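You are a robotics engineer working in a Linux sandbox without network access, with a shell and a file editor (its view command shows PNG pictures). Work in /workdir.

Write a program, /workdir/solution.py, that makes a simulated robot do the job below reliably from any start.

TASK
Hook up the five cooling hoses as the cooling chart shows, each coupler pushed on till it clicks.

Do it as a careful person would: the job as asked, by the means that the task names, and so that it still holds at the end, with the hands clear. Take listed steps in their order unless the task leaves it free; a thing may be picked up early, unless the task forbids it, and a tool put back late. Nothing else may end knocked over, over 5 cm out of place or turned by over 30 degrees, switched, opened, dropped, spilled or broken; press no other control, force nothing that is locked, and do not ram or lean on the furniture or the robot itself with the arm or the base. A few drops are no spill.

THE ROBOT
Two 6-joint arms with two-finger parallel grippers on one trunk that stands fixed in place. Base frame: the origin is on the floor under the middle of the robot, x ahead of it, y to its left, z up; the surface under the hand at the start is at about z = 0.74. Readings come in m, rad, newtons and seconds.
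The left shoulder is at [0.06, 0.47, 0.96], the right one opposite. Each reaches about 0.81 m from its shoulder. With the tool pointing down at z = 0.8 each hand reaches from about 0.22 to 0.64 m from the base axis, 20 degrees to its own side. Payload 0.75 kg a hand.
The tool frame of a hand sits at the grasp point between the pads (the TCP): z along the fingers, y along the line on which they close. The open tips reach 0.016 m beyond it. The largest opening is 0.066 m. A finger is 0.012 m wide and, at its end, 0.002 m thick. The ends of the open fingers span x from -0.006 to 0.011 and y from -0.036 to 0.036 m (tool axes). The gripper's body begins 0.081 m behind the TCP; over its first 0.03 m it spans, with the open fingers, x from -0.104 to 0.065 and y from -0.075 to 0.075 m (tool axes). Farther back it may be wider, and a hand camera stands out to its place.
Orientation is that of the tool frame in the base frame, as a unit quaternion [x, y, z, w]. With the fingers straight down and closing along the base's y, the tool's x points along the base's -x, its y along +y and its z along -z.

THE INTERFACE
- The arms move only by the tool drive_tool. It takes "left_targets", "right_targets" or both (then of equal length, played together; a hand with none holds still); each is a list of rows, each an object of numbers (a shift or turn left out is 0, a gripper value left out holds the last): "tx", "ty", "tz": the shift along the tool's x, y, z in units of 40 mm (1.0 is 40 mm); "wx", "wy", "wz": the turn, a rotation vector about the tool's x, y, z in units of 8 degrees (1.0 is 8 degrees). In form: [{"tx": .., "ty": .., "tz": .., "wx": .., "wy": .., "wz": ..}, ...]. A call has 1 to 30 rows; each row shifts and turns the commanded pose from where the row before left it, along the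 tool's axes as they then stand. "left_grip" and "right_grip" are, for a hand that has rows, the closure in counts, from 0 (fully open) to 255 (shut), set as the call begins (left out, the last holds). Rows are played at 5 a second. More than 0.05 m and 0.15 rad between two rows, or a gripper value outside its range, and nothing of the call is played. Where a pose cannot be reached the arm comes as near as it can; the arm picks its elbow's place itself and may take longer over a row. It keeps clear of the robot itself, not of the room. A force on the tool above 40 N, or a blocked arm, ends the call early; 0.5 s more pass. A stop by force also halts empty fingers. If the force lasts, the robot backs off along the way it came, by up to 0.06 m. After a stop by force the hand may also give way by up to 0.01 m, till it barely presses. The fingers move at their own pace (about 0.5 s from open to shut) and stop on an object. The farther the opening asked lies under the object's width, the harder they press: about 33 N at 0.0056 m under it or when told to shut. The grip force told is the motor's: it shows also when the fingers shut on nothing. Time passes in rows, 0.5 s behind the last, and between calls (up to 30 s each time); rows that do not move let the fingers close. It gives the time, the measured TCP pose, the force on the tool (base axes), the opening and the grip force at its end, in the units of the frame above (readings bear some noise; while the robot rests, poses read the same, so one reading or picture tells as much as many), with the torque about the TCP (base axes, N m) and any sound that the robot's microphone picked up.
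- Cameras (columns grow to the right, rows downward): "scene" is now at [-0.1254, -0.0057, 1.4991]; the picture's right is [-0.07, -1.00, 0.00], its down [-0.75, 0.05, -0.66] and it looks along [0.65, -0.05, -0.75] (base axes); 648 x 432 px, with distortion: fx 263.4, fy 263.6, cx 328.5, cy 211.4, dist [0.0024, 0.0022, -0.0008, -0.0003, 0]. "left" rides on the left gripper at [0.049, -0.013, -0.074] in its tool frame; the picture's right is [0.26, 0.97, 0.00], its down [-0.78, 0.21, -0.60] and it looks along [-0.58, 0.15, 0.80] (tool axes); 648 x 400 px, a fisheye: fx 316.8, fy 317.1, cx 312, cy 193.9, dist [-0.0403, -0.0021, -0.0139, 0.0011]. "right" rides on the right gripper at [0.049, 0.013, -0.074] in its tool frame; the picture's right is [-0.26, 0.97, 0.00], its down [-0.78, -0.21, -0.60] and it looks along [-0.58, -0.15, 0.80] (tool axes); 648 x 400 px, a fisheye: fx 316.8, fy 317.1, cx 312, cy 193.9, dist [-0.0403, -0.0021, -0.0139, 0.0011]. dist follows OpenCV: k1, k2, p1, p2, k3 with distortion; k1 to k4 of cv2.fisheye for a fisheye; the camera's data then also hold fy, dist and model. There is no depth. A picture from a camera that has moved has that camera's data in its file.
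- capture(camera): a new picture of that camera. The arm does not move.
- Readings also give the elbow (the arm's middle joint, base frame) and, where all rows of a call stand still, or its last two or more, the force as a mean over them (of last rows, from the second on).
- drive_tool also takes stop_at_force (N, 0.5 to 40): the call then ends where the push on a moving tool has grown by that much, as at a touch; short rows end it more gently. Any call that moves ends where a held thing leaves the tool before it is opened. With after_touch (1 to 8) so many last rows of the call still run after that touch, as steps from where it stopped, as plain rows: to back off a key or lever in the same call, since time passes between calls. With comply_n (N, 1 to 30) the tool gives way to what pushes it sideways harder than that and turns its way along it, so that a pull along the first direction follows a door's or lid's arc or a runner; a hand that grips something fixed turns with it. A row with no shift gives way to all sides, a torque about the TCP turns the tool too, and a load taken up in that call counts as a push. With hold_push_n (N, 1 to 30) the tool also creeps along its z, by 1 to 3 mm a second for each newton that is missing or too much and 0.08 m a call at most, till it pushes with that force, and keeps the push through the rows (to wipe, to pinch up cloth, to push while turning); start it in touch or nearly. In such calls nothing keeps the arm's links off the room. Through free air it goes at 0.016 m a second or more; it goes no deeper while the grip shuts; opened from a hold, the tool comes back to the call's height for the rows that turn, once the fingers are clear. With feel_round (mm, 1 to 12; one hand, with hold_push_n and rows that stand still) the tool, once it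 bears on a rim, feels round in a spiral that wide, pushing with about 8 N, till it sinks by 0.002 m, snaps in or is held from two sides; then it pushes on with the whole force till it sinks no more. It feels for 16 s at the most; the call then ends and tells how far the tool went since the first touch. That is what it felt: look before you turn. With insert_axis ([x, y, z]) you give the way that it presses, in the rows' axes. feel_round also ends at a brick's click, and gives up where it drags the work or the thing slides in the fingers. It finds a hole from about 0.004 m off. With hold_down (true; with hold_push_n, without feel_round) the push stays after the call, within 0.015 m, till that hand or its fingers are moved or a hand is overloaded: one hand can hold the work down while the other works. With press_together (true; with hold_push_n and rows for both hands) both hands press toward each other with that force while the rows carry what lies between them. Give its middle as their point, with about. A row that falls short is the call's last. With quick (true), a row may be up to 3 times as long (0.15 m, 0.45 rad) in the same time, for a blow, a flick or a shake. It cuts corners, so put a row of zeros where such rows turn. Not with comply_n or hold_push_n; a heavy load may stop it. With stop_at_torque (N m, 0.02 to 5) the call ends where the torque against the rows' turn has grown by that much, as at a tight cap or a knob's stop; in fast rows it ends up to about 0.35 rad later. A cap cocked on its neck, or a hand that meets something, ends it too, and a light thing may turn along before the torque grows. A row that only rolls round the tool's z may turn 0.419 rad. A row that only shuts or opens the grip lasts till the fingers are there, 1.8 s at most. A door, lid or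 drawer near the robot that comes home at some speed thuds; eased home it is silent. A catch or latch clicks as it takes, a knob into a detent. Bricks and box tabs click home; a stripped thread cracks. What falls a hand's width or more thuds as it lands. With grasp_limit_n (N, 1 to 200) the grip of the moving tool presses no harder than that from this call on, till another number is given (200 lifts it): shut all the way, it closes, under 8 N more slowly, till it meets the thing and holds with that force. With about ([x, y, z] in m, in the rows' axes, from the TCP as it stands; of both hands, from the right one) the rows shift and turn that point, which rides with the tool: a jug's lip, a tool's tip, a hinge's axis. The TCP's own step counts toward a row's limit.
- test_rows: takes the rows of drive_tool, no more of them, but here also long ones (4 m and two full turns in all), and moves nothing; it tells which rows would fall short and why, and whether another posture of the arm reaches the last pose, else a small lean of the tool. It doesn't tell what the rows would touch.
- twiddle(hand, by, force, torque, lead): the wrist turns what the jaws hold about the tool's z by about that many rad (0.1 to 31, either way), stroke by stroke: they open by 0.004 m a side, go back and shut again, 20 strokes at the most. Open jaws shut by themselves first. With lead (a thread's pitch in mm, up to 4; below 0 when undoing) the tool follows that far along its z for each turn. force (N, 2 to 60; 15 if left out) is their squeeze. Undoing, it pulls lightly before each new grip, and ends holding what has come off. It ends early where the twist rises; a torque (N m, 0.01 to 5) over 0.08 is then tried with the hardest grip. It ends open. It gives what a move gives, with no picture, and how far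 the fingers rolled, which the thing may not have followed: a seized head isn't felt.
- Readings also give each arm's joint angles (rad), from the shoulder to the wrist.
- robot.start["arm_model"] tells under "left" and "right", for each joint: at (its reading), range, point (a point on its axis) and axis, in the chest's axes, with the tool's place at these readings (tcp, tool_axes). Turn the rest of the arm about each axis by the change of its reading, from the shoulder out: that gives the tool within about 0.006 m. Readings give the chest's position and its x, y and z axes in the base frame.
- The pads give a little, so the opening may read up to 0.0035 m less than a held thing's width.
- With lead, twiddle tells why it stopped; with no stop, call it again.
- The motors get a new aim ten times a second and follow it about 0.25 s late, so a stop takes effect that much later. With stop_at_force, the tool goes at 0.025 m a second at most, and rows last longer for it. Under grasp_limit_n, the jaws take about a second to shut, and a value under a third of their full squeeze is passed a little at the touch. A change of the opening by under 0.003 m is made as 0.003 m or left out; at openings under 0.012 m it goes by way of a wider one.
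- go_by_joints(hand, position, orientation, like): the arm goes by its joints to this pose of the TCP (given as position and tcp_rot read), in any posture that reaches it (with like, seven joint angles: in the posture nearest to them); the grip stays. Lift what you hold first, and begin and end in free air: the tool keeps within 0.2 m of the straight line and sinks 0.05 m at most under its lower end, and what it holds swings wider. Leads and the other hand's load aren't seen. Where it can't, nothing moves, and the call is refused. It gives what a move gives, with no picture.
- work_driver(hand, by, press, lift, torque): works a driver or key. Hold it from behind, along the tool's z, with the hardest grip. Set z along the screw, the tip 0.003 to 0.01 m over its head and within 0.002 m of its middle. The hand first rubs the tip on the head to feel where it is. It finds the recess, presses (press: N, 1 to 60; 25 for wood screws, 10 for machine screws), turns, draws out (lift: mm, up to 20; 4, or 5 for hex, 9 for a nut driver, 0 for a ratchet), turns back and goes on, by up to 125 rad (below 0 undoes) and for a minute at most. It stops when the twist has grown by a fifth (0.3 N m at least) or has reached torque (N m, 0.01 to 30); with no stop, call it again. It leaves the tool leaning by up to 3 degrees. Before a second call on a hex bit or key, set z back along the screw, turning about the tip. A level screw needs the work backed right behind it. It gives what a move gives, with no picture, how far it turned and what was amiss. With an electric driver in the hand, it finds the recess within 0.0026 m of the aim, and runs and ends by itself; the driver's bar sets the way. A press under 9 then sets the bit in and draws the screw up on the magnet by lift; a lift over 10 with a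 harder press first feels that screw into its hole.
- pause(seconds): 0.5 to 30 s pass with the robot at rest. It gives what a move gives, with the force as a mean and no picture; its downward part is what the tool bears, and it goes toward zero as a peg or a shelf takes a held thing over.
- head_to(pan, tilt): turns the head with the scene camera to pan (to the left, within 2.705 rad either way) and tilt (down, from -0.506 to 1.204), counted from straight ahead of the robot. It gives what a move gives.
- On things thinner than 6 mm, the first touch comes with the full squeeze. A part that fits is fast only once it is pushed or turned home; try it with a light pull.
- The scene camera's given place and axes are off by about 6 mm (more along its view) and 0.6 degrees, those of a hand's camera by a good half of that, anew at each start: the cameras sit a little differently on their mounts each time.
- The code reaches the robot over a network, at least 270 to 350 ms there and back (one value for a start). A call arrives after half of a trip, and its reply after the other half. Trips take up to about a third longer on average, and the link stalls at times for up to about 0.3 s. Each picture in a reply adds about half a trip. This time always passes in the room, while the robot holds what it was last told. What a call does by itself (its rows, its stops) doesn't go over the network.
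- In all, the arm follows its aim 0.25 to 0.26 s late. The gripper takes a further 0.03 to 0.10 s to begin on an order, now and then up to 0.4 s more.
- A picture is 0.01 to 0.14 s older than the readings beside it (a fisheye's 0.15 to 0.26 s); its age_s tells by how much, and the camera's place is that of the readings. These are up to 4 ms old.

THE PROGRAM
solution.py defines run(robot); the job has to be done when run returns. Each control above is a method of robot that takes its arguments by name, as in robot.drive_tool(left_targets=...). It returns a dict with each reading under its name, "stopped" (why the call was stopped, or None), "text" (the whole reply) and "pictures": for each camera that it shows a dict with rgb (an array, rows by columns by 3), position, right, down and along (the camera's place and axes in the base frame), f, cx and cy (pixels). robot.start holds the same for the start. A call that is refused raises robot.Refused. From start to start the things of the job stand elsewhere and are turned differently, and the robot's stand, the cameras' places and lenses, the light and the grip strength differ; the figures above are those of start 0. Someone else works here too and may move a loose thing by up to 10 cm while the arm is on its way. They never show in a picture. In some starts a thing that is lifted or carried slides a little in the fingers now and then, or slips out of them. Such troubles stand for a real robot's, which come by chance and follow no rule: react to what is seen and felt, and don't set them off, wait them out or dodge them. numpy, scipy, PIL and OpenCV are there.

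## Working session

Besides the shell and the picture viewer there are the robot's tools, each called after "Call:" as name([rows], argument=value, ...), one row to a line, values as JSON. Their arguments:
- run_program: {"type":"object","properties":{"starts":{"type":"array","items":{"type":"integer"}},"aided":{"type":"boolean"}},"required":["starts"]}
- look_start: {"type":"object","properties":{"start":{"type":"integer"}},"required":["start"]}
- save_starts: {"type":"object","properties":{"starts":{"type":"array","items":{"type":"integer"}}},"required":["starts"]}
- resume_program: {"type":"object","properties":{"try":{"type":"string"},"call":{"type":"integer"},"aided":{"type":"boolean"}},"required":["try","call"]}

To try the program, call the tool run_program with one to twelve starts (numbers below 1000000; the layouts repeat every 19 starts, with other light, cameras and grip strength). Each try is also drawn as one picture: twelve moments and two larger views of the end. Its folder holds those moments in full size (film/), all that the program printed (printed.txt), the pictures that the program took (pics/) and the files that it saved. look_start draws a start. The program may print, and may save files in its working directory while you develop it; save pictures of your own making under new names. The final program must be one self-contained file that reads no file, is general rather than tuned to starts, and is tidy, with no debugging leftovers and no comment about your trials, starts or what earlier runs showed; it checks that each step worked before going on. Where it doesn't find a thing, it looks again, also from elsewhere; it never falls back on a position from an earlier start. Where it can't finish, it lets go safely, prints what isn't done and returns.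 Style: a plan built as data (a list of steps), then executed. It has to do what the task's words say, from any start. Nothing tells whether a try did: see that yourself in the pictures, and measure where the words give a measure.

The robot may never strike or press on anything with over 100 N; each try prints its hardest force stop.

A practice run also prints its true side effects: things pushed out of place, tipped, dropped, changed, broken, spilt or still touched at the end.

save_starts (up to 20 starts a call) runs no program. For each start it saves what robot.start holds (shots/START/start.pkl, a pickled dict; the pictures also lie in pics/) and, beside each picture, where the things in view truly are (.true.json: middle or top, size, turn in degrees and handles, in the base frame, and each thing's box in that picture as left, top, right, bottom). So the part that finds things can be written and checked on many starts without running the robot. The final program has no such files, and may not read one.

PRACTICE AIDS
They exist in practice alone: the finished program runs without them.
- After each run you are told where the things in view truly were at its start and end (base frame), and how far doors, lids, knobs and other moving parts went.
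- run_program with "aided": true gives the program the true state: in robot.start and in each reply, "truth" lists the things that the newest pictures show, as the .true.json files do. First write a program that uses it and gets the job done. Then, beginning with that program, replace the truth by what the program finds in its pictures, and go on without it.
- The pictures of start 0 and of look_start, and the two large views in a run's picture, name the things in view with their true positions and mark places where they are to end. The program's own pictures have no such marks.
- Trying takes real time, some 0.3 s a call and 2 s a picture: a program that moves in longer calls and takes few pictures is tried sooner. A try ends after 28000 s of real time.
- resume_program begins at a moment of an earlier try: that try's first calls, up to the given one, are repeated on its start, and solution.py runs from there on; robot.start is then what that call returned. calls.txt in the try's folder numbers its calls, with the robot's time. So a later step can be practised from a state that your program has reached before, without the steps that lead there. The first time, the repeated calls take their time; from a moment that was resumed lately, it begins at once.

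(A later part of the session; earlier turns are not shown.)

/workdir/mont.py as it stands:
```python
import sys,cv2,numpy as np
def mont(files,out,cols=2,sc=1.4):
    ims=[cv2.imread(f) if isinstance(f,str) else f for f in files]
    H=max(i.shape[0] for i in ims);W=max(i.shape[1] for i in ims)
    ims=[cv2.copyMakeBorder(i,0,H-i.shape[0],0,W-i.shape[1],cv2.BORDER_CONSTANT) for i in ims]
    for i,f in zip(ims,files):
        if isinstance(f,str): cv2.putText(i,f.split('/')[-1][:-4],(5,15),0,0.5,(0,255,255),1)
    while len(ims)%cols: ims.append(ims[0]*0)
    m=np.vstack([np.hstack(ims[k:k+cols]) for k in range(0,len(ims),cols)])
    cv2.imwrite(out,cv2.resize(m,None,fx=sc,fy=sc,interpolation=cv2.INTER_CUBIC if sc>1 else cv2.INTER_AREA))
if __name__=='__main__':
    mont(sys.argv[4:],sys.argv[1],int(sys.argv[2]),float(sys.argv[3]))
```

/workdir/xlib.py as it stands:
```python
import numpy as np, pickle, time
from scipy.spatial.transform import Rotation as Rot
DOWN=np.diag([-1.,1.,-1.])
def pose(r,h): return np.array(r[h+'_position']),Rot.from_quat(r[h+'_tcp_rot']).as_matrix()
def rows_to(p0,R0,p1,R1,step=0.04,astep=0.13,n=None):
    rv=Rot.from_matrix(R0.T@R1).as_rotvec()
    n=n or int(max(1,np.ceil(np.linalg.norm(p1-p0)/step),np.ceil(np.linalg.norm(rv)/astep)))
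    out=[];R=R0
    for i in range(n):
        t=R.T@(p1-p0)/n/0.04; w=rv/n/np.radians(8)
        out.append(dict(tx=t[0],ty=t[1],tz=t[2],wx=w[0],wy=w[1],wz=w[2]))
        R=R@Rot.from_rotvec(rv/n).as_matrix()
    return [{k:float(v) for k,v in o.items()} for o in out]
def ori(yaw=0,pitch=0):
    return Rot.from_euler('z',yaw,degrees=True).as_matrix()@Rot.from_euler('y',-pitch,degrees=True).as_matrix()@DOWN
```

View /workdir/v/a.png

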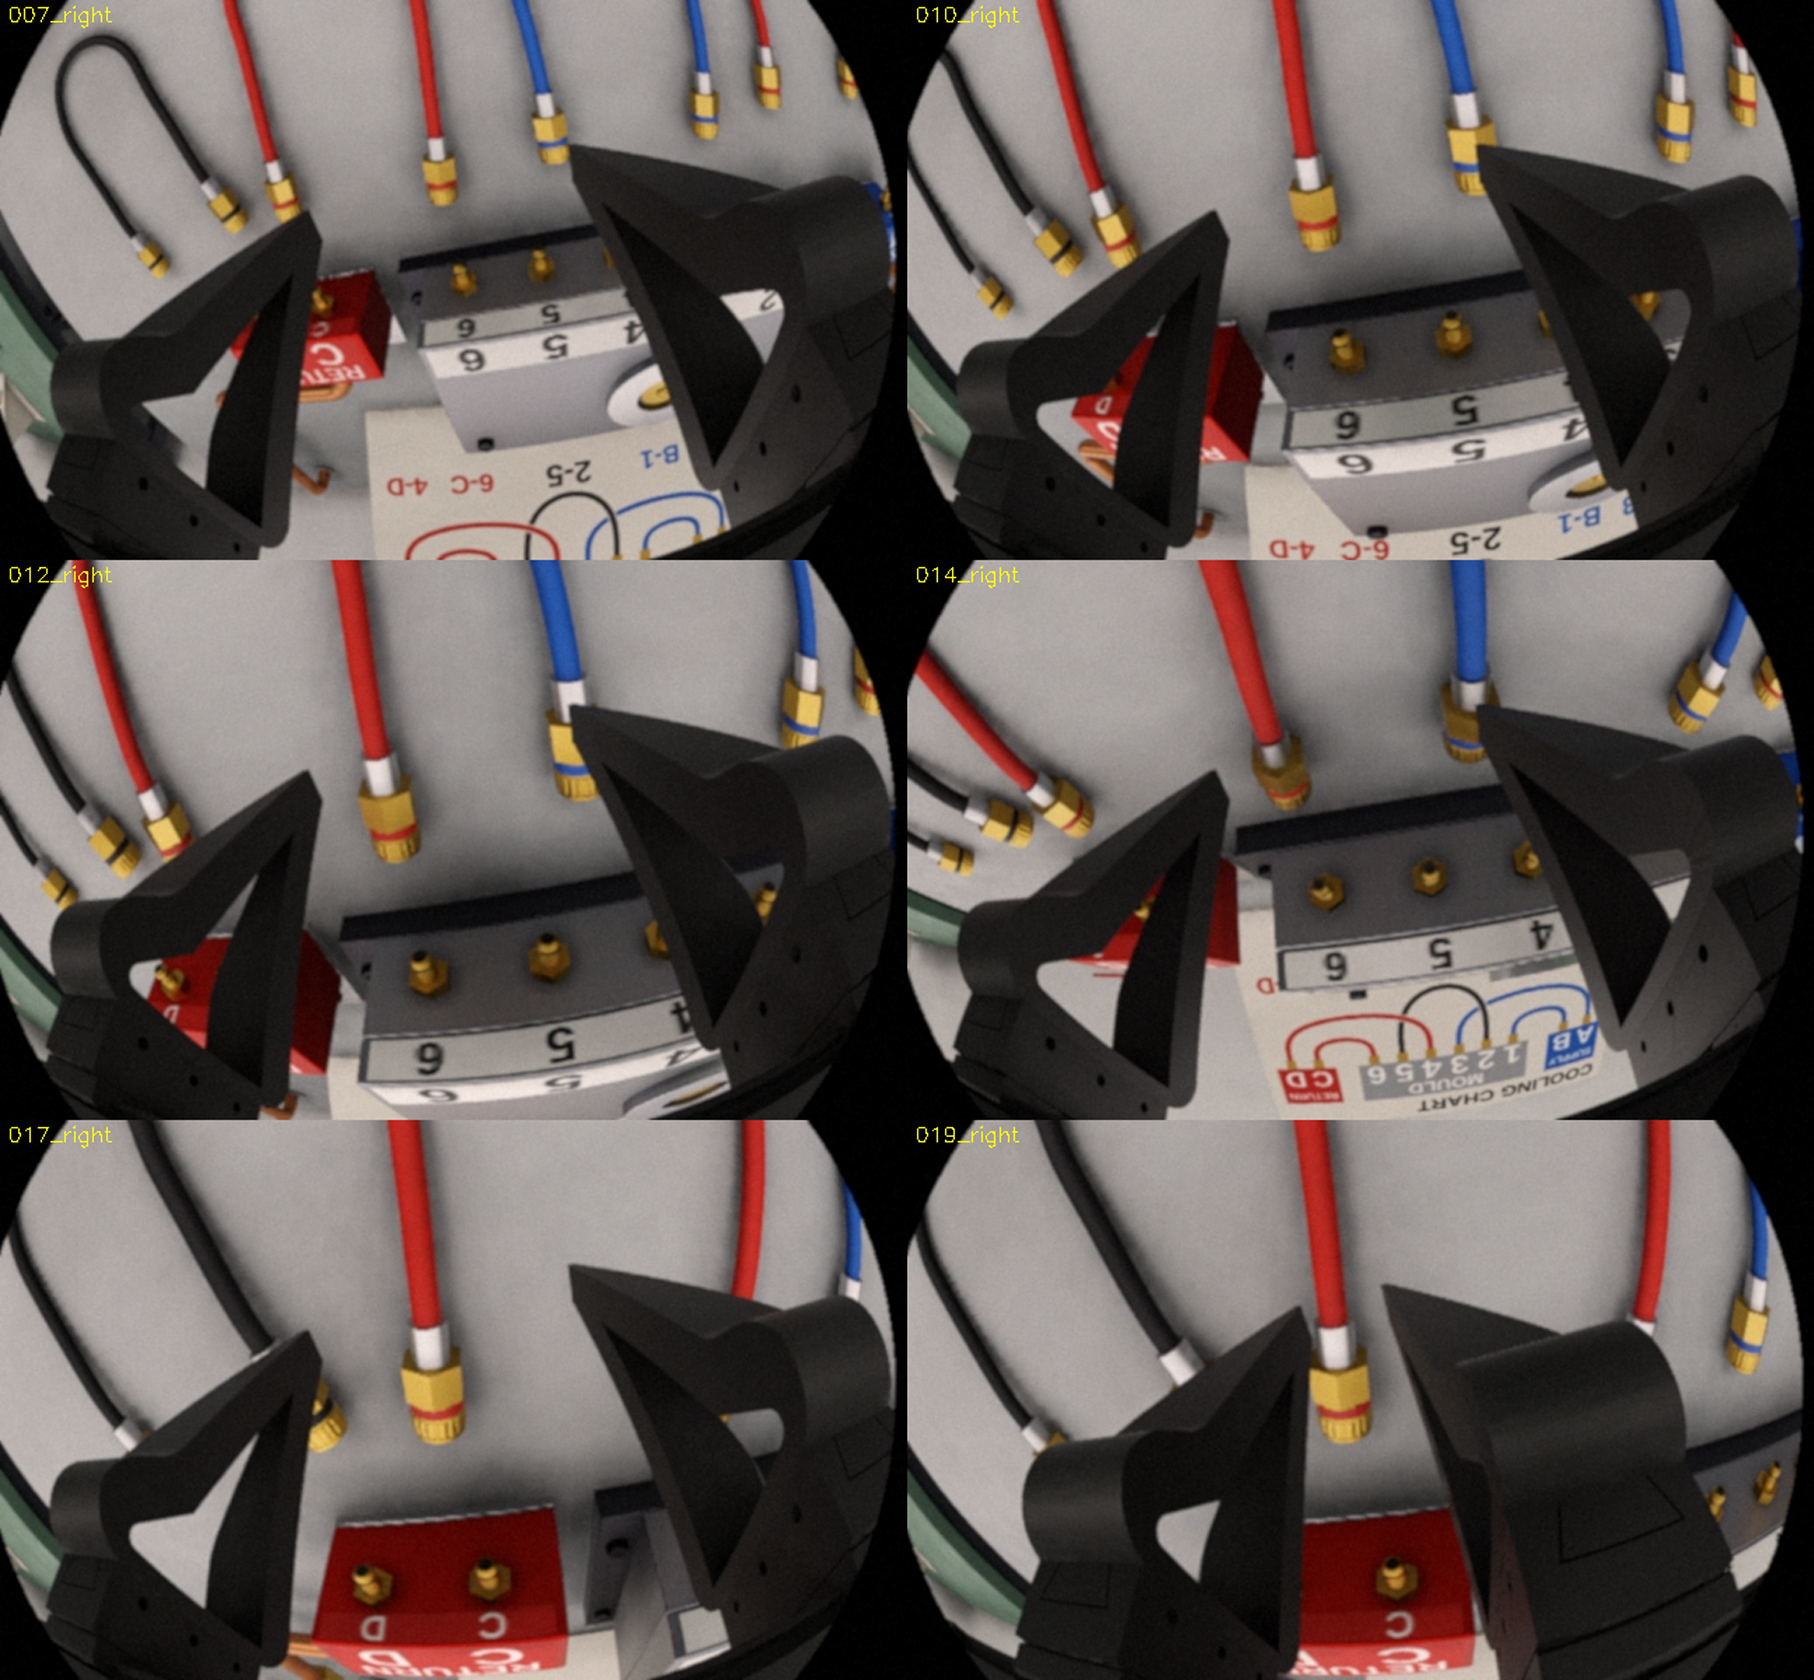

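```bash
cd /workdir; P=runs/003_start14/pics; python mont.py v/a.png 2 1.4 $P/023_left.png $P/025_left.png $P/028_left.png $P/029_scene.png; python -c "
import cv2
im=cv2.imread('$P/005_scene.png'); cv2.imwrite('v/b.png',cv2.resize(im[40:300,140:500],None,fx=4,fy=4,interpolation=cv2.INTER_CUBIC))"; for f in $P/*right.json $P/*left.json; do echo $f; cat $f | cut -c1-200; echo; done; head -40 runs/003_start14/printed.txt | cut -c1-200 | head -12
```

```text
runs/003_start14/pics/000_right.json
{"position": [0.236, -0.0409, 1.14], "right": [0.251, 0.9677, -0.0212], "down": [0.7822, -0.19, 0.5933], "along": [0.5701, -0.1655, -0.8047], "f": 316.8, "cx": 312.0, "cy": 193.9, "fy": 317.1, "dist":

runs/003_start14/pics/007_right.json
{"position": [0.3719, -0.0403, 0.9958], "right": [0.2579, 0.9661, 0.0026], "down": [0.7781, -0.2093, 0.5922], "along": [0.5727, -0.1506, -0.8058], "f": 316.8, "cx": 312.0, "cy": 193.9, "fy": 317.1, "d

runs/003_start14/pics/010_right.json
{"position": [0.3992, -0.0349, 0.9158], "right": [0.2582, 0.9661, 0.0016], "down": [0.7784, -0.209, 0.592], "along": [0.5722, -0.1515, -0.8059], "f": 316.8, "cx": 312.0, "cy": 193.9, "fy": 317.1, "dis

runs/003_start14/pics/012_right.json
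{"position": [0.4007, -0.0337, 0.8798], "right": [0.259, 0.9658, 0.0154], "down": [0.772, -0.2165, 0.5976], "along": [0.5805, -0.143, -0.8016], "f": 316.8, "cx": 312.0, "cy": 193.9, "fy": 317.1, "dist

runs/003_start14/pics/014_right.json
{"position": [0.3529, -0.037, 0.8325], "right": [0.2276, 0.967, 0.1146], "down": [0.3798, -0.1965, 0.904], "along": [0.8966, -0.1622, -0.412], "f": 316.8, "cx": 312.0, "cy": 193.9, "fy": 317.1, "dist"

runs/003_start14/pics/017_right.json
{"position": [0.3906, -0.1574, 0.8657], "right": [0.2589, 0.9658, -0.0087], "down": [0.786, -0.2055, 0.583], "along": [0.5614, -0.1578, -0.8124], "f": 316.8, "cx": 312.0, "cy": 193.9, "fy": 317.1, "di

runs/003_start14/pics/019_right.json
{"position": [0.3908, -0.1573, 0.8662], "right": [0.259, 0.9658, -0.0078], "down": [0.7855, -0.206, 0.5835], "along": [0.562, -0.1573, -0.812], "f": 316.8, "cx": 312.0, "cy": 193.9, "fy": 317.1, "dist

runs/003_start14/pics/000_left.json
{"position": [0.2725, 0.1393, 1.1338], "right": [-0.2533, 0.9672, 0.0194], "down": [0.7838, 0.1933, 0.5903], "along": [0.5671, 0.1647, -0.807], "f": 316.8, "cx": 312.0, "cy": 193.9, "fy": 317.1, "dist

runs/003_start14/pics/023_left.json
{"position": [0.3717, 0.0881, 0.9956], "right": [-0.2498, 0.9683, 0.0002], "down": [0.7779, 0.2005, 0.5956], "along": [0.5767, 0.1488, -0.8033], "f": 316.8, "cx": 312.0, "cy": 193.9, "fy": 317.1, "dis

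runs/003_start14/pics/025_left.json
{"position": [0.3984, 0.0865, 0.8941], "right": [-0.2528, 0.9676, 0.0027], "down": [0.7786, 0.2018, 0.5942], "along": [0.5743, 0.1523, -0.8043], "f": 316.8, "cx": 312.0, "cy": 193.9, "fy": 317.1, "dis

runs/003_start14/pics/028_left.json
{"position": [0.3707, 0.1848, 0.8677], "right": [-0.2532, 0.9674, 0.0079], "down": [0.7825, 0.2, 0.5897], "along": [0.5689, 0.1556, -0.8076], "f": 316.8, "cx": 312.0, "cy": 193.9, "fy": 317.1, "dist":

left t 2.3 err [ 1.8 -0.9 -1.8] [-0.9  0.  -0.1] [6.0, -1.6, 3.2] []
time_s: 2.3
left_position: [0.3018, 0.4491, 1.0482]
left_tcp_rot: [0.001, 1.0, -0.008, 0.0]
left_wrist_force: [6.0, -1.6, 3.2]
left_wrist_torque: [0.1, 0.06, 0.12]
left_finger_gap: 0.066
left_gripper_force: 0.0
left_joint angles: [0.073, -0.384, 0.0, 1.997, 0.016, 1.529, 0.07]
left_elbow: [0.0029, 0.474, 1.2598]
right_position: [0.2833, -0.0553, 1.0658]
right_tcp_rot: [-0.003, 1.0, -0.011, -0.004]
```

View /workdir/v/a.png

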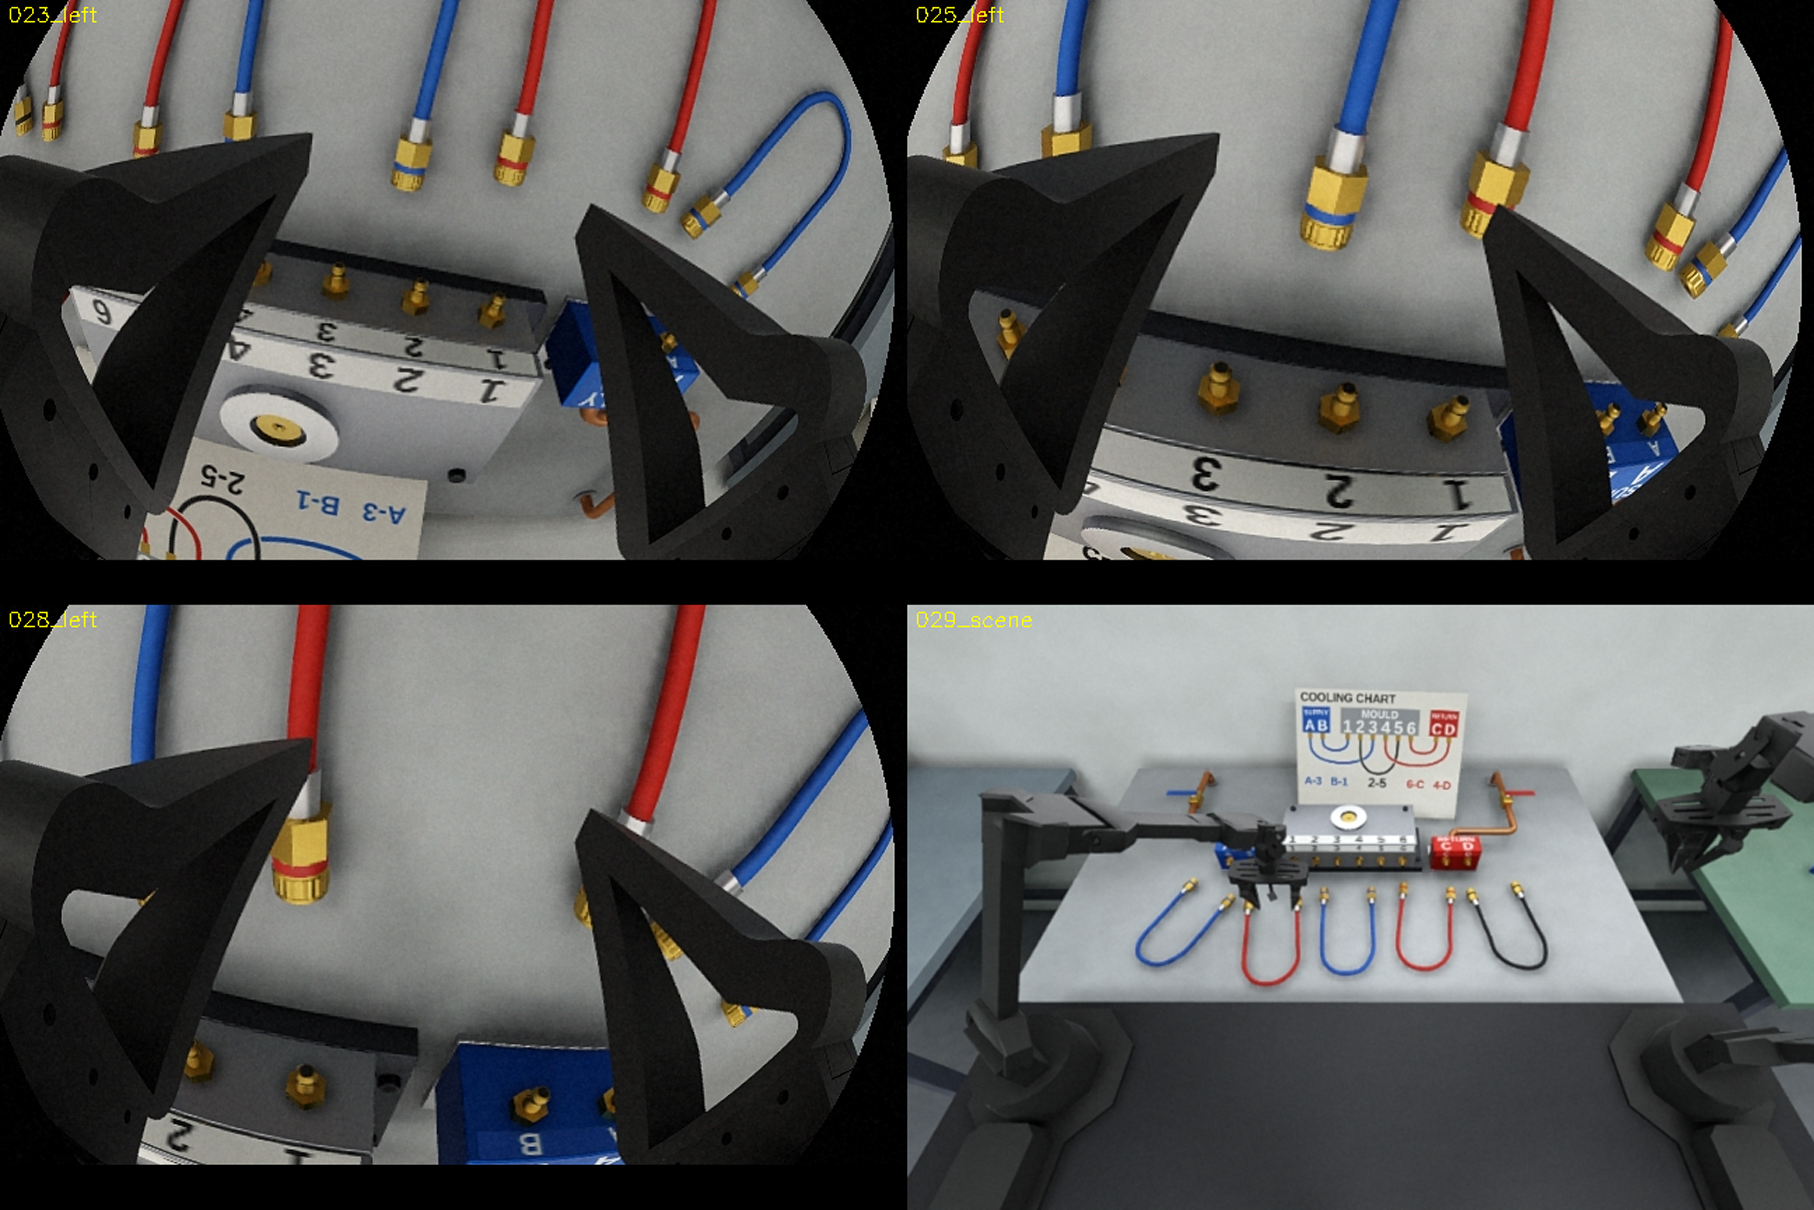

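View /workdir/v/b.png

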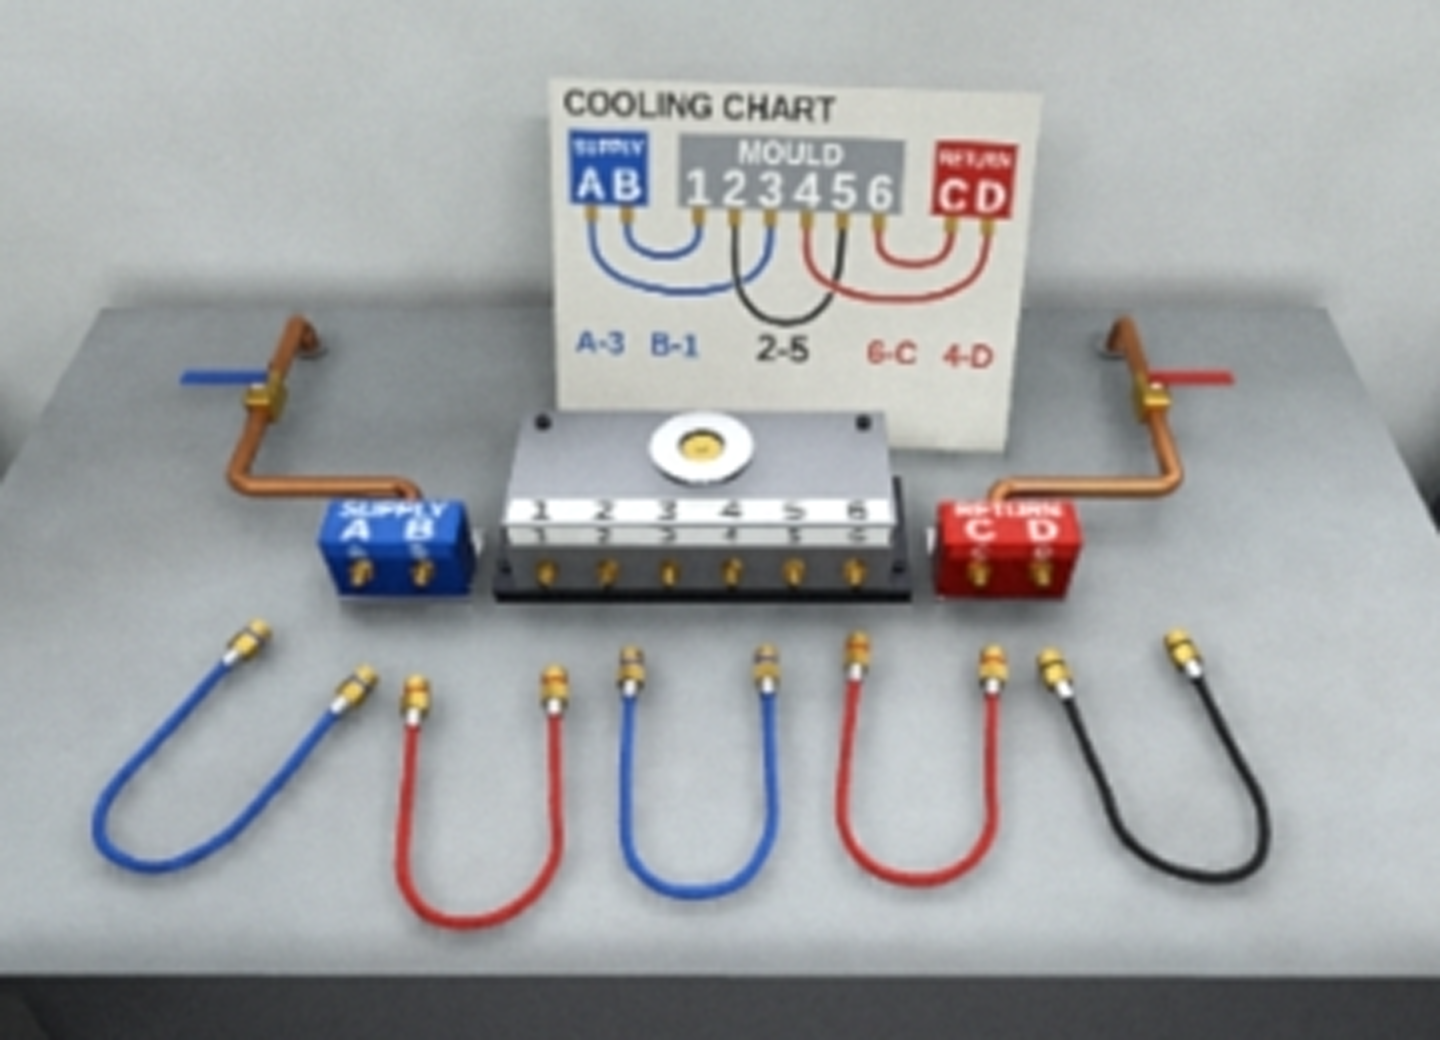

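```bash
cd /workdir; cat > zoom.py <<'E'
import sys,cv2,numpy as np
def zoom(im,x0,y0,x1,y1,s=4,grid=20,gain=1.0):
    if isinstance(im,str): im=cv2.imread(im)
    c=cv2.resize(im[y0:y1,x0:x1],None,fx=s,fy=s,interpolation=cv2.INTER_CUBIC)
    if gain!=1: c=(255*(c/255.)**(1/gain)).astype(np.uint8)
    if grid:
      for x in range((x0+grid-1)//grid*grid,x1,grid):
        X=int((x-x0+.5)*s); cv2.putText(c,str(x),(X-12,10),0,0.4,(0,255,0),1)
        for y in range((y0+grid-1)//grid*grid,y1,grid):
            Y=int((y-y0+.5)*s); cv2.circle(c,(X,Y),1,(0,255,0),-1)
      for y in range((y0+grid-1)//grid*grid,y1,grid): cv2.putText(c,str(y),(0,int((y-y0+.5)*s)+4),0,0.4,(0,255,0),1)
    return c
if __name__=='__main__':
    a=sys.argv; cv2.imwrite(a[1],zoom(a[2],*map(int,a[3:9]),gain=float(a[9]) if len(a)>9 else 1))
E
python -c "
from zoom import *
P='runs/003_start14/pics/'
a=zoom(P+'012_right.png',200,100,520,400,4,20,1.5)
cv2.imwrite('v/a.png',a)
a=zoom(P+'025_left.png',130,60,500,400,4,20,1.5)
cv2.imwrite('v/b.png',a)
"
```

```text
(no output)
```

View /workdir/v/a.png

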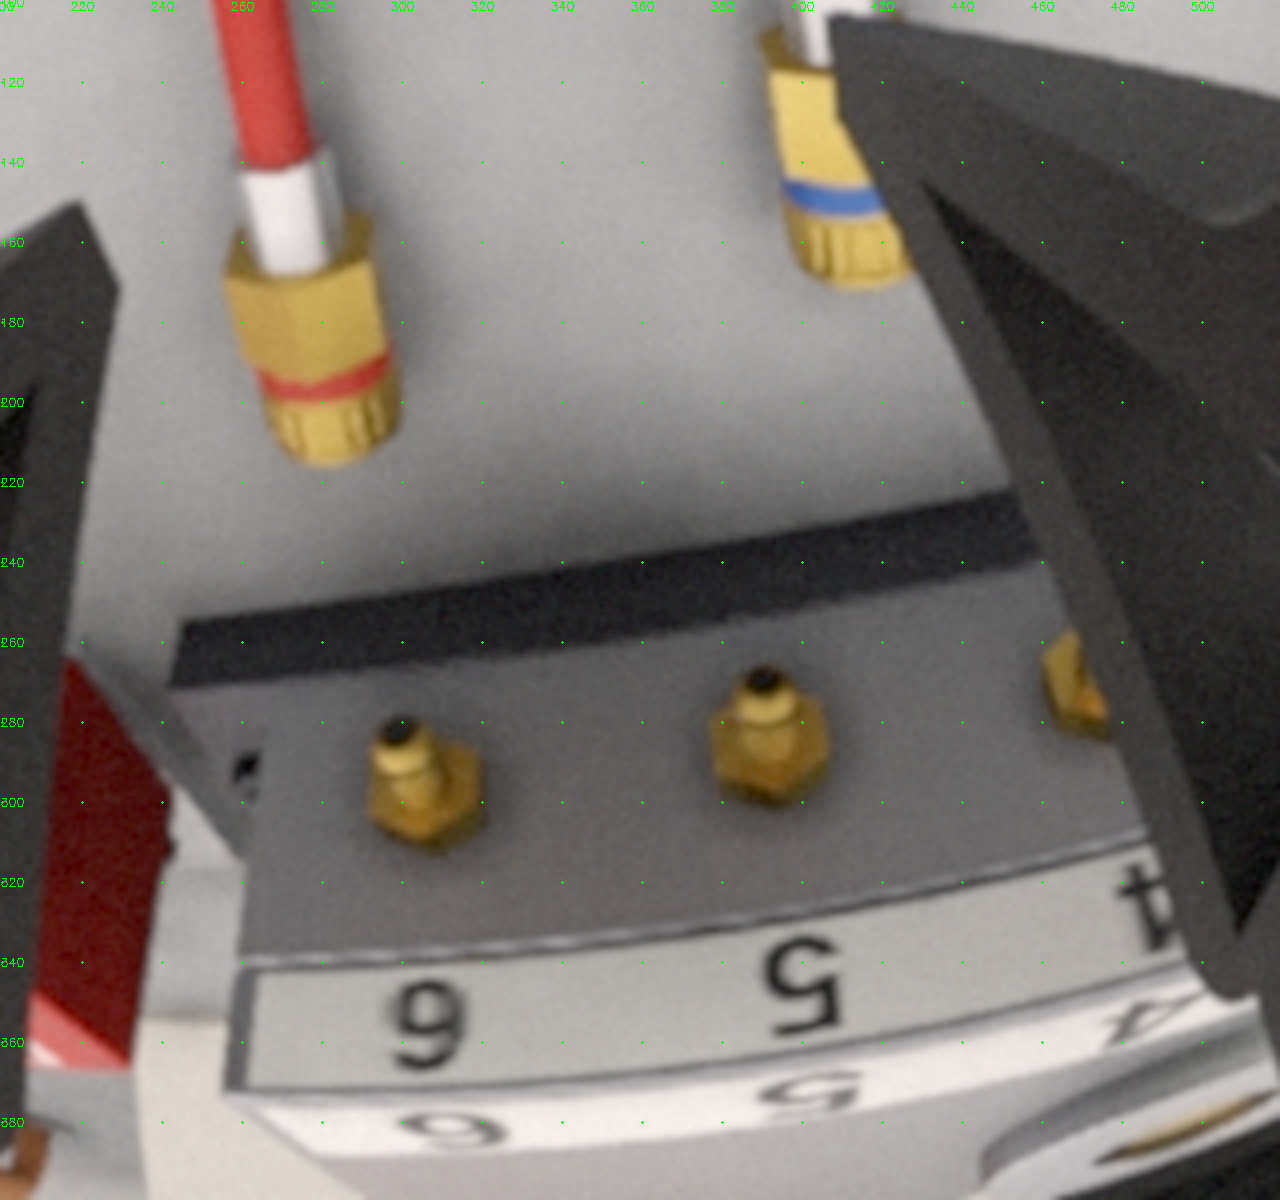

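View /workdir/v/b.png

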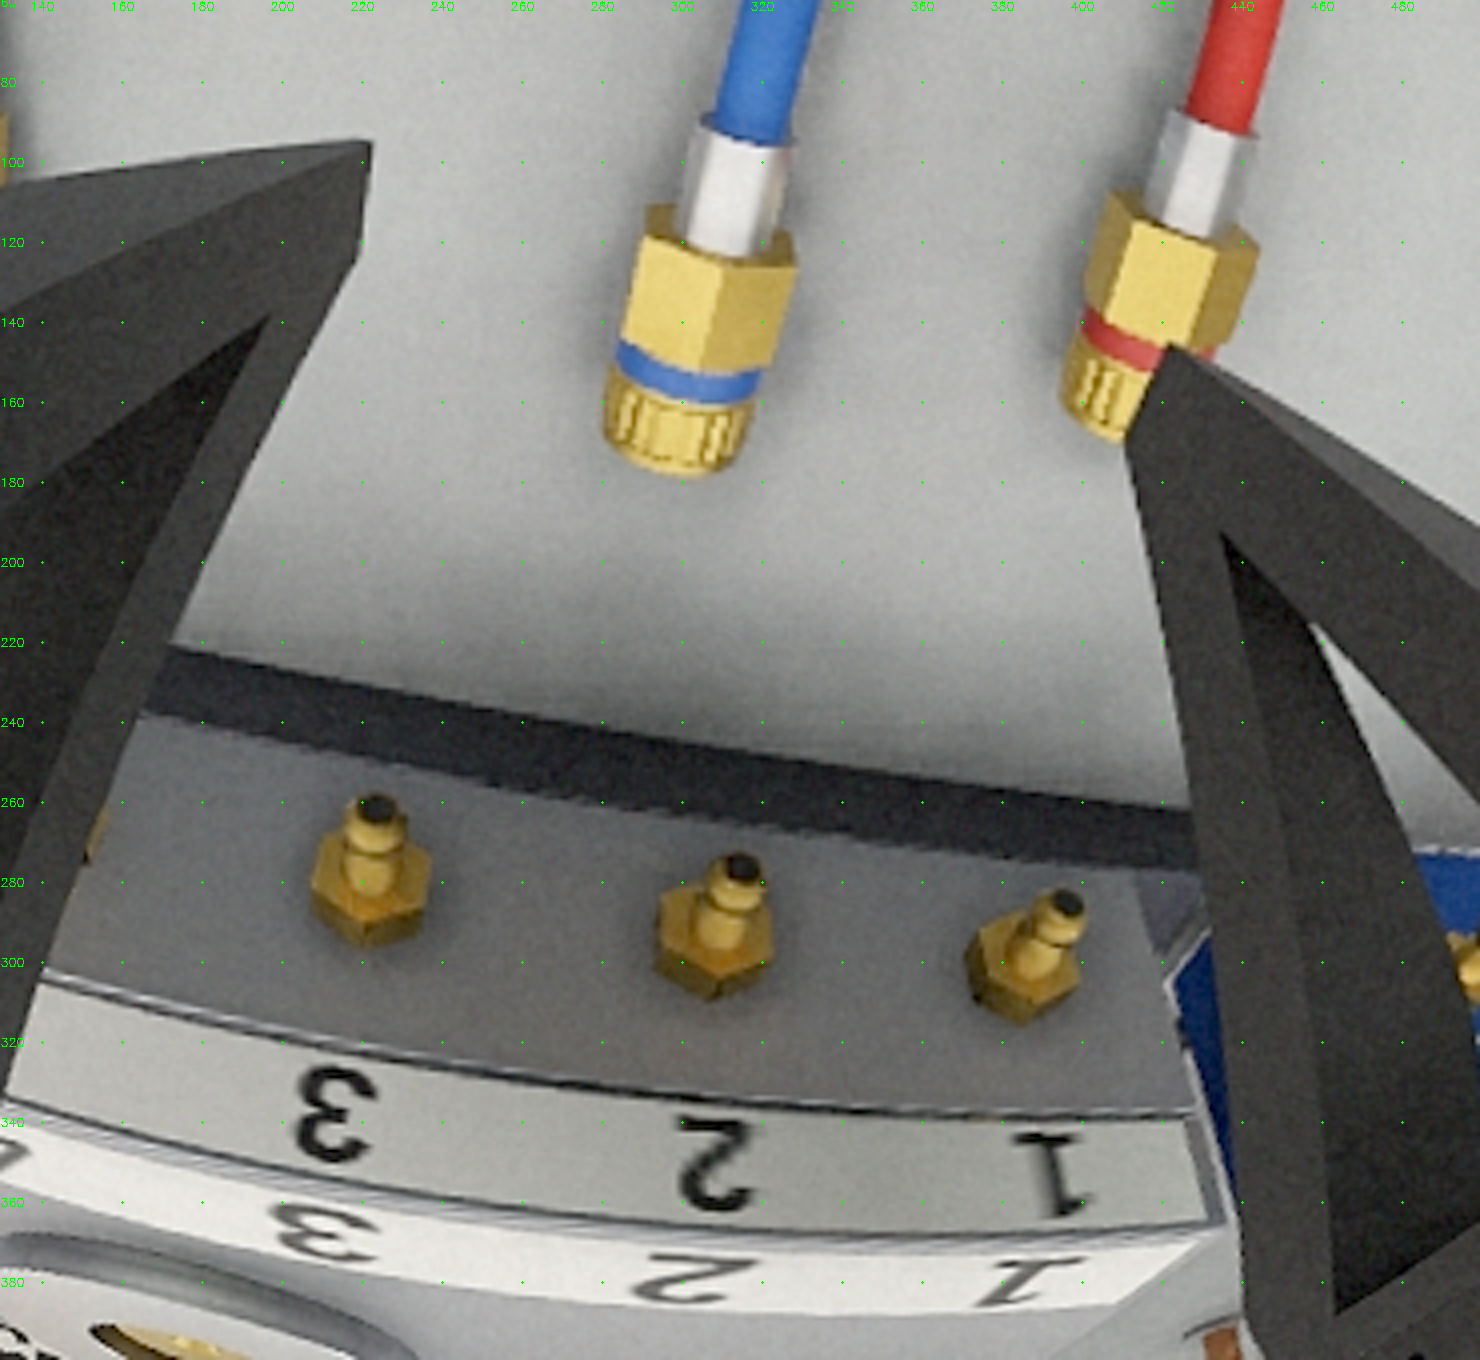

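```bash
cd /workdir; cat > geo.py <<'E'
import numpy as np, json, cv2
from scipy.spatial.transform import Rotation as Rot
class Cam:
    def __init__(s,d):
        s.p=np.array(d['position'],float); R=np.array([d['right'],d['down'],d['along']],float).T
        u,_,v=np.linalg.svd(R); s.R=u@v
        s.f=np.array([d['f'],d['fy']]); s.c=np.array([d['cx'],d['cy']]); s.k=np.array(d['dist']); s.fish=d['model']=='fisheye'
    def moved(s,x):
        import copy
        c=copy.copy(s); c.p=s.p+x[:3]; c.R=Rot.from_rotvec(x[3:6]).as_matrix()@s.R; return c
    def proj(s,P):
        q=(np.asarray(P,float)-s.p)@s.R
        k=s.k
        if s.fish:
            r=np.hypot(q[...,0],q[...,1])+1e-12; t=np.arctan2(r,q[...,2]); t2=t*t
            d=t*(1+t2*(k[0]+t2*(k[1]+t2*(k[2]+t2*k[3]))))
            return q[...,:2]*(d/r)[...,None]*s.f+s.c
        x=q[...,0]/q[...,2];y=q[...,1]/q[...,2];r2=x*x+y*y;g=1+r2*(k[0]+r2*(k[1]+r2*k[4]))
        return np.stack([x*g+2*k[2]*x*y+k[3]*(r2+2*x*x),y*g+k[2]*(r2+2*y*y)+2*k[3]*x*y],-1)*s.f+s.c
    def ray(s,uv):
        m=(np.asarray(uv,float)-s.c)/s.f;k=s.k
        if s.fish:
            d=np.linalg.norm(m,axis=-1)+1e-12;t=d.copy()
            for _ in range(8):
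                t2=t*t;t=d/(1+t2*(k[0]+t2*(k[1]+t2*(k[2]+t2*k[3]))))
            v=np.concatenate([m*(np.sin(t)/d)[...,None],np.cos(t)[...,None]],-1)
        else:
            x,y=m[...,0],m[...,1]
            for _ in range(5):
                r2=x*x+y*y;g=1+r2*(k[0]+r2*(k[1]+r2*k[4]))
                x,y=(m[...,0]-2*k[2]*x*y-k[3]*(r2+2*x*x))/g,(m[...,1]-k[2]*(r2+2*y*y)-2*k[3]*x*y)/g
            v=np.stack([x,y,np.ones_like(x)],-1);v/=np.linalg.norm(v,axis=-1,keepdims=True)
        return v@s.R.T
    def onz(s,uv,z):
        v=s.ray(uv);return s.p+v*((z-s.p[2])/v[...,2])[...,None]
def load(f): return Cam(json.load(open(f+'.json'))),cv2.imread(f+'.png')
E
cat > ba1.py <<'E'
from geo import *
from scipy.optimize import least_squares
P='runs/003_start14/pics/'
def m(X,Y): return [((X%907.2)+.5)/1.4-.5,((Y%560)+.5)/1.4-.5]
def m2(X,Y): return [((X%907.2)+.5)/1.4-.5,((Y%604.8)+.5)/1.4-.5]
def z(X,Y): return [140+(X+.5)/4-.5,40+(Y+.5)/4-.5]
obs={
'007_right':dict(t6=m(460,267),t5=m(541,253),pbR=m(402,260),mtR=m(419,350),boltR=m(486,443),r3=m(442,186),b2=m(553,145),b1=m(706,117),r2=m(768,90),k1=m(229,213),k2=m(153,258),r4=m(285,204)),
'010_right':dict(t6=m(1343,333),t5=m(1452,316),pbR=m(1272,312),mtR=m(1284,451),boltR=m(1377,532),r3=m(1317,226),b1=m(1675,140),r2=m(1743,105),k1=m(1061,253),k2=m(995,300),r4=m(1117,243)),
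'012_right':dict(t6=[299,282.7],t5=[390.2,269.8],pbR=[245.5,254.5],ptR=[241.8,271.3],mtR=[255.7,372.3],r3=[279.5,197],b2=[408,149.5],b1=m(799,729),k1=m(116,852)),
'014_right':dict(t6=m(1322,890),t5=m(1431,872),pbR=m(1237,828),mtR=m(1280,993),boltR=m(1357,994),r3=m(1289,794),b2=m(1468,750),b1=m(1693,711),k1=m(1015,826),r4=m(1075,815)),
'017_right':dict(tD=m(364,1571),tC=m(491,1564),rbR=m(337,1528),rbL=m(555,1505),rtR=m(313,1638),rtL=m(566,1640),pbR=m(596,1491),r4=m(436,1414),b2=m(1747-907,1340)),
'023_left':dict(t3=m2(338,266),t2=m2(420,283),t1=m2(497,297),pbL=m2(546,290),mtL=m2(542,380),boltL=m2(457,475),b1=m2(410,170),r2=m2(511,168),r1=m2(659,195),b4=m2(700,218),r3=m2(147,153)),
'025_left':dict(t3=[223.5,261.8],t2=[314.7,276.5],t1=[396.2,285.6],mtL=[436,366],b1=[301,155.5],r1=m2(1666,247),b4=m2(1701,271)),
'028_left':dict(t1=m2(307,1071),tB=m2(543,1092),pbL=m2(418,1028),r2=m2(302,871),bbR=m2(461,1042),t2=m2(192,1045)),
'005_scene':dict(pbL=z(495,602),pbR=z(909,602),mtL=z(505,527),mtR=z(895,527),boltL=z(543,422),boltR=z(863,422),rtL=z(937,546),rtR=z(1084,546),rbR=z(1062,598),bbR=z(466,598),
  b3=z(254,634),b4=z(362,680),r1=z(415,688),r2=z(555,679),b1=z(631,661),b2=z(767,660),r3=z(857,647),r4=z(993,660),k1=z(1051,663),k2=z(1180,643),t1=z(545,581),t6=z(858,581),tD=z(1046,581))}
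del obs['017_right']['b2']
C=dict(b3=(0.5,.418,-117),b4=(.451,.322,-117),b1=(.469,.105,-89),b2=(.472,-.003,-89),k1=(.468,-.233,-79),k2=(.489,-.339,-79),r1=(.44,.27,-84),r2=(.451,.163,-84),r3=(.485,-.075,-98),r4=(.471,-.182,-98))
par=dict(x=.57,y=0.02,yaw=0,pitch=.05,Ln=.02,hn=.03,Wp=.17,Hp=.012,Wm=.15,Hm=.07,bx=.1,by=.13,Wb=.05,Hb=.05,xb=0,ring=.008,xp=0,xbn=0)
names=list(par);cams={k:load(P+k)[0] for k in obs}
def pts(q,cam):
    L={}
    for n,i in zip('AB123456CD',[5.5,4.5,2.5,1.5,.5,-.5,-1.5,-2.5,-4.5,-5.5]): L['t'+n]=[-q['Ln']+(q['xbn'] if n in 'ABCD' else 0),i*q['pitch'],q['hn']]
    for s,n in((1,'L'),(-1,'R')):
        L['pb'+n]=[q['xp'],s*q['Wp'],0];L['pt'+n]=[q['xp'],s*q['Wp'],q['Hp']];L['mt'+n]=[0,s*q['Wm'],q['Hm']];L['bolt'+n]=[q['bx'],s*q['by'],q['Hm']+.002]
        L['rb'+n]=[q['xb'],-5*q['pitch']+s*q['Wb'],0.002];L['rt'+n]=[q['xb'],-5*q['pitch']+s*q['Wb'],q['Hb']];L['bb'+n]=[q['xb'],5*q['pitch']+s*q['Wb'],0.002]
    R=Rot.from_euler('z',q['yaw']).as_matrix()
    W={k:R@v+[q['x'],q['y'],.74] for k,v in L.items()}
    for k,(x,y,a) in C.items():
        d=np.array([np.cos(np.radians(a+90)),np.sin(np.radians(a+90)),0]);c=np.array([x,y,.7497])+q['ring']*d
        v=cam.p-c;v-=d*(v@d);W[k]=c+.0095*v/np.linalg.norm(v)
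    return W
def res(x):
    q=dict(zip(names,x));r=[]
    for i,k in enumerate(obs):
        e=x[len(names)+6*i:][:6];c=cams[k].moved(e);W=pts(q,c)
        for n,uv in obs[k].items(): r+=list(c.proj(W[n])-uv)
        r+=list(e[:3]/.02)+list(e[3:]/.1)
    return np.array(r)
s=least_squares(res,np.r_[list(par.values()),np.zeros(6*len(obs))],loss='soft_l1',x_scale=.01)
print({k:round(v,4) for k,v in zip(names,s.x.tolist())},np.sqrt(np.mean(s.fun**2)))
for i,k in enumerate(obs):
    e=s.x[len(names)+6*i:][:6];print(k,np.round(e[:3]*1000,1),np.round(np.degrees(e[3:]),2))
E
python ba1.py
```

```text
{'x': 0.5587, 'y': 0.0509, 'yaw': 0.0041, 'pitch': 0.0497, 'Ln': 0.0207, 'hn': 0.0442, 'Wp': 0.1735, 'Hp': 0.0157, 'Wm': 0.1538, 'Hm': 0.0901, 'bx': 0.1189, 'by': 0.1356, 'Wb': 0.0538, 'Hb': 0.069, 'xb': 0.0022, 'ring': 0.0111, 'xp': -0.0018, 'xbn': 0.0003} 0.7894299447748029
007_right [2.1 2.7 2.5] [-2.8  -2.22  0.27]
010_right [0.2 2.8 4. ] [-2.9  -1.84  0.91]
012_right [-1.3  4.9  4. ] [-2.92 -2.09  0.88]
014_right [-1.9  9.   3.8] [-2.44 -1.96  1.28]
017_right [0.2 1.1 2.3] [-3.49 -1.72  3.28]
023_left [9.6 5.7 1.7] [ 0.5   1.28 -0.39]
025_left [10.8 -1.1  1.6] [1.5  1.62 0.39]
028_left [11.6  1.8  5.7] [ 0.97  3.13 -1.15]
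005_scene [13.4  6.1 -1.5] [-0.17  0.61  0.14]
```

```bash
cd /workdir; cat > x2.py <<'E'
def run(robot):
    st=robot.start
    a=rows_to(*pose(st,'left'),np.array([0.3,0.5,1.05]),ori(),n=14)
    b=rows_to(*pose(st,'right'),np.array([0.3,-0.5,1.05]),ori(),n=14)
    robot.drive_tool(left_targets=a,right_targets=b)
    robot.head_to(pan=0,tilt=0.9)
    r=robot.capture(camera='scene')
    pickle.dump([st,r],open('log.pkl','wb'))
E
cat xlib.py x2.py > solution.py
```

```text
(no output)
```

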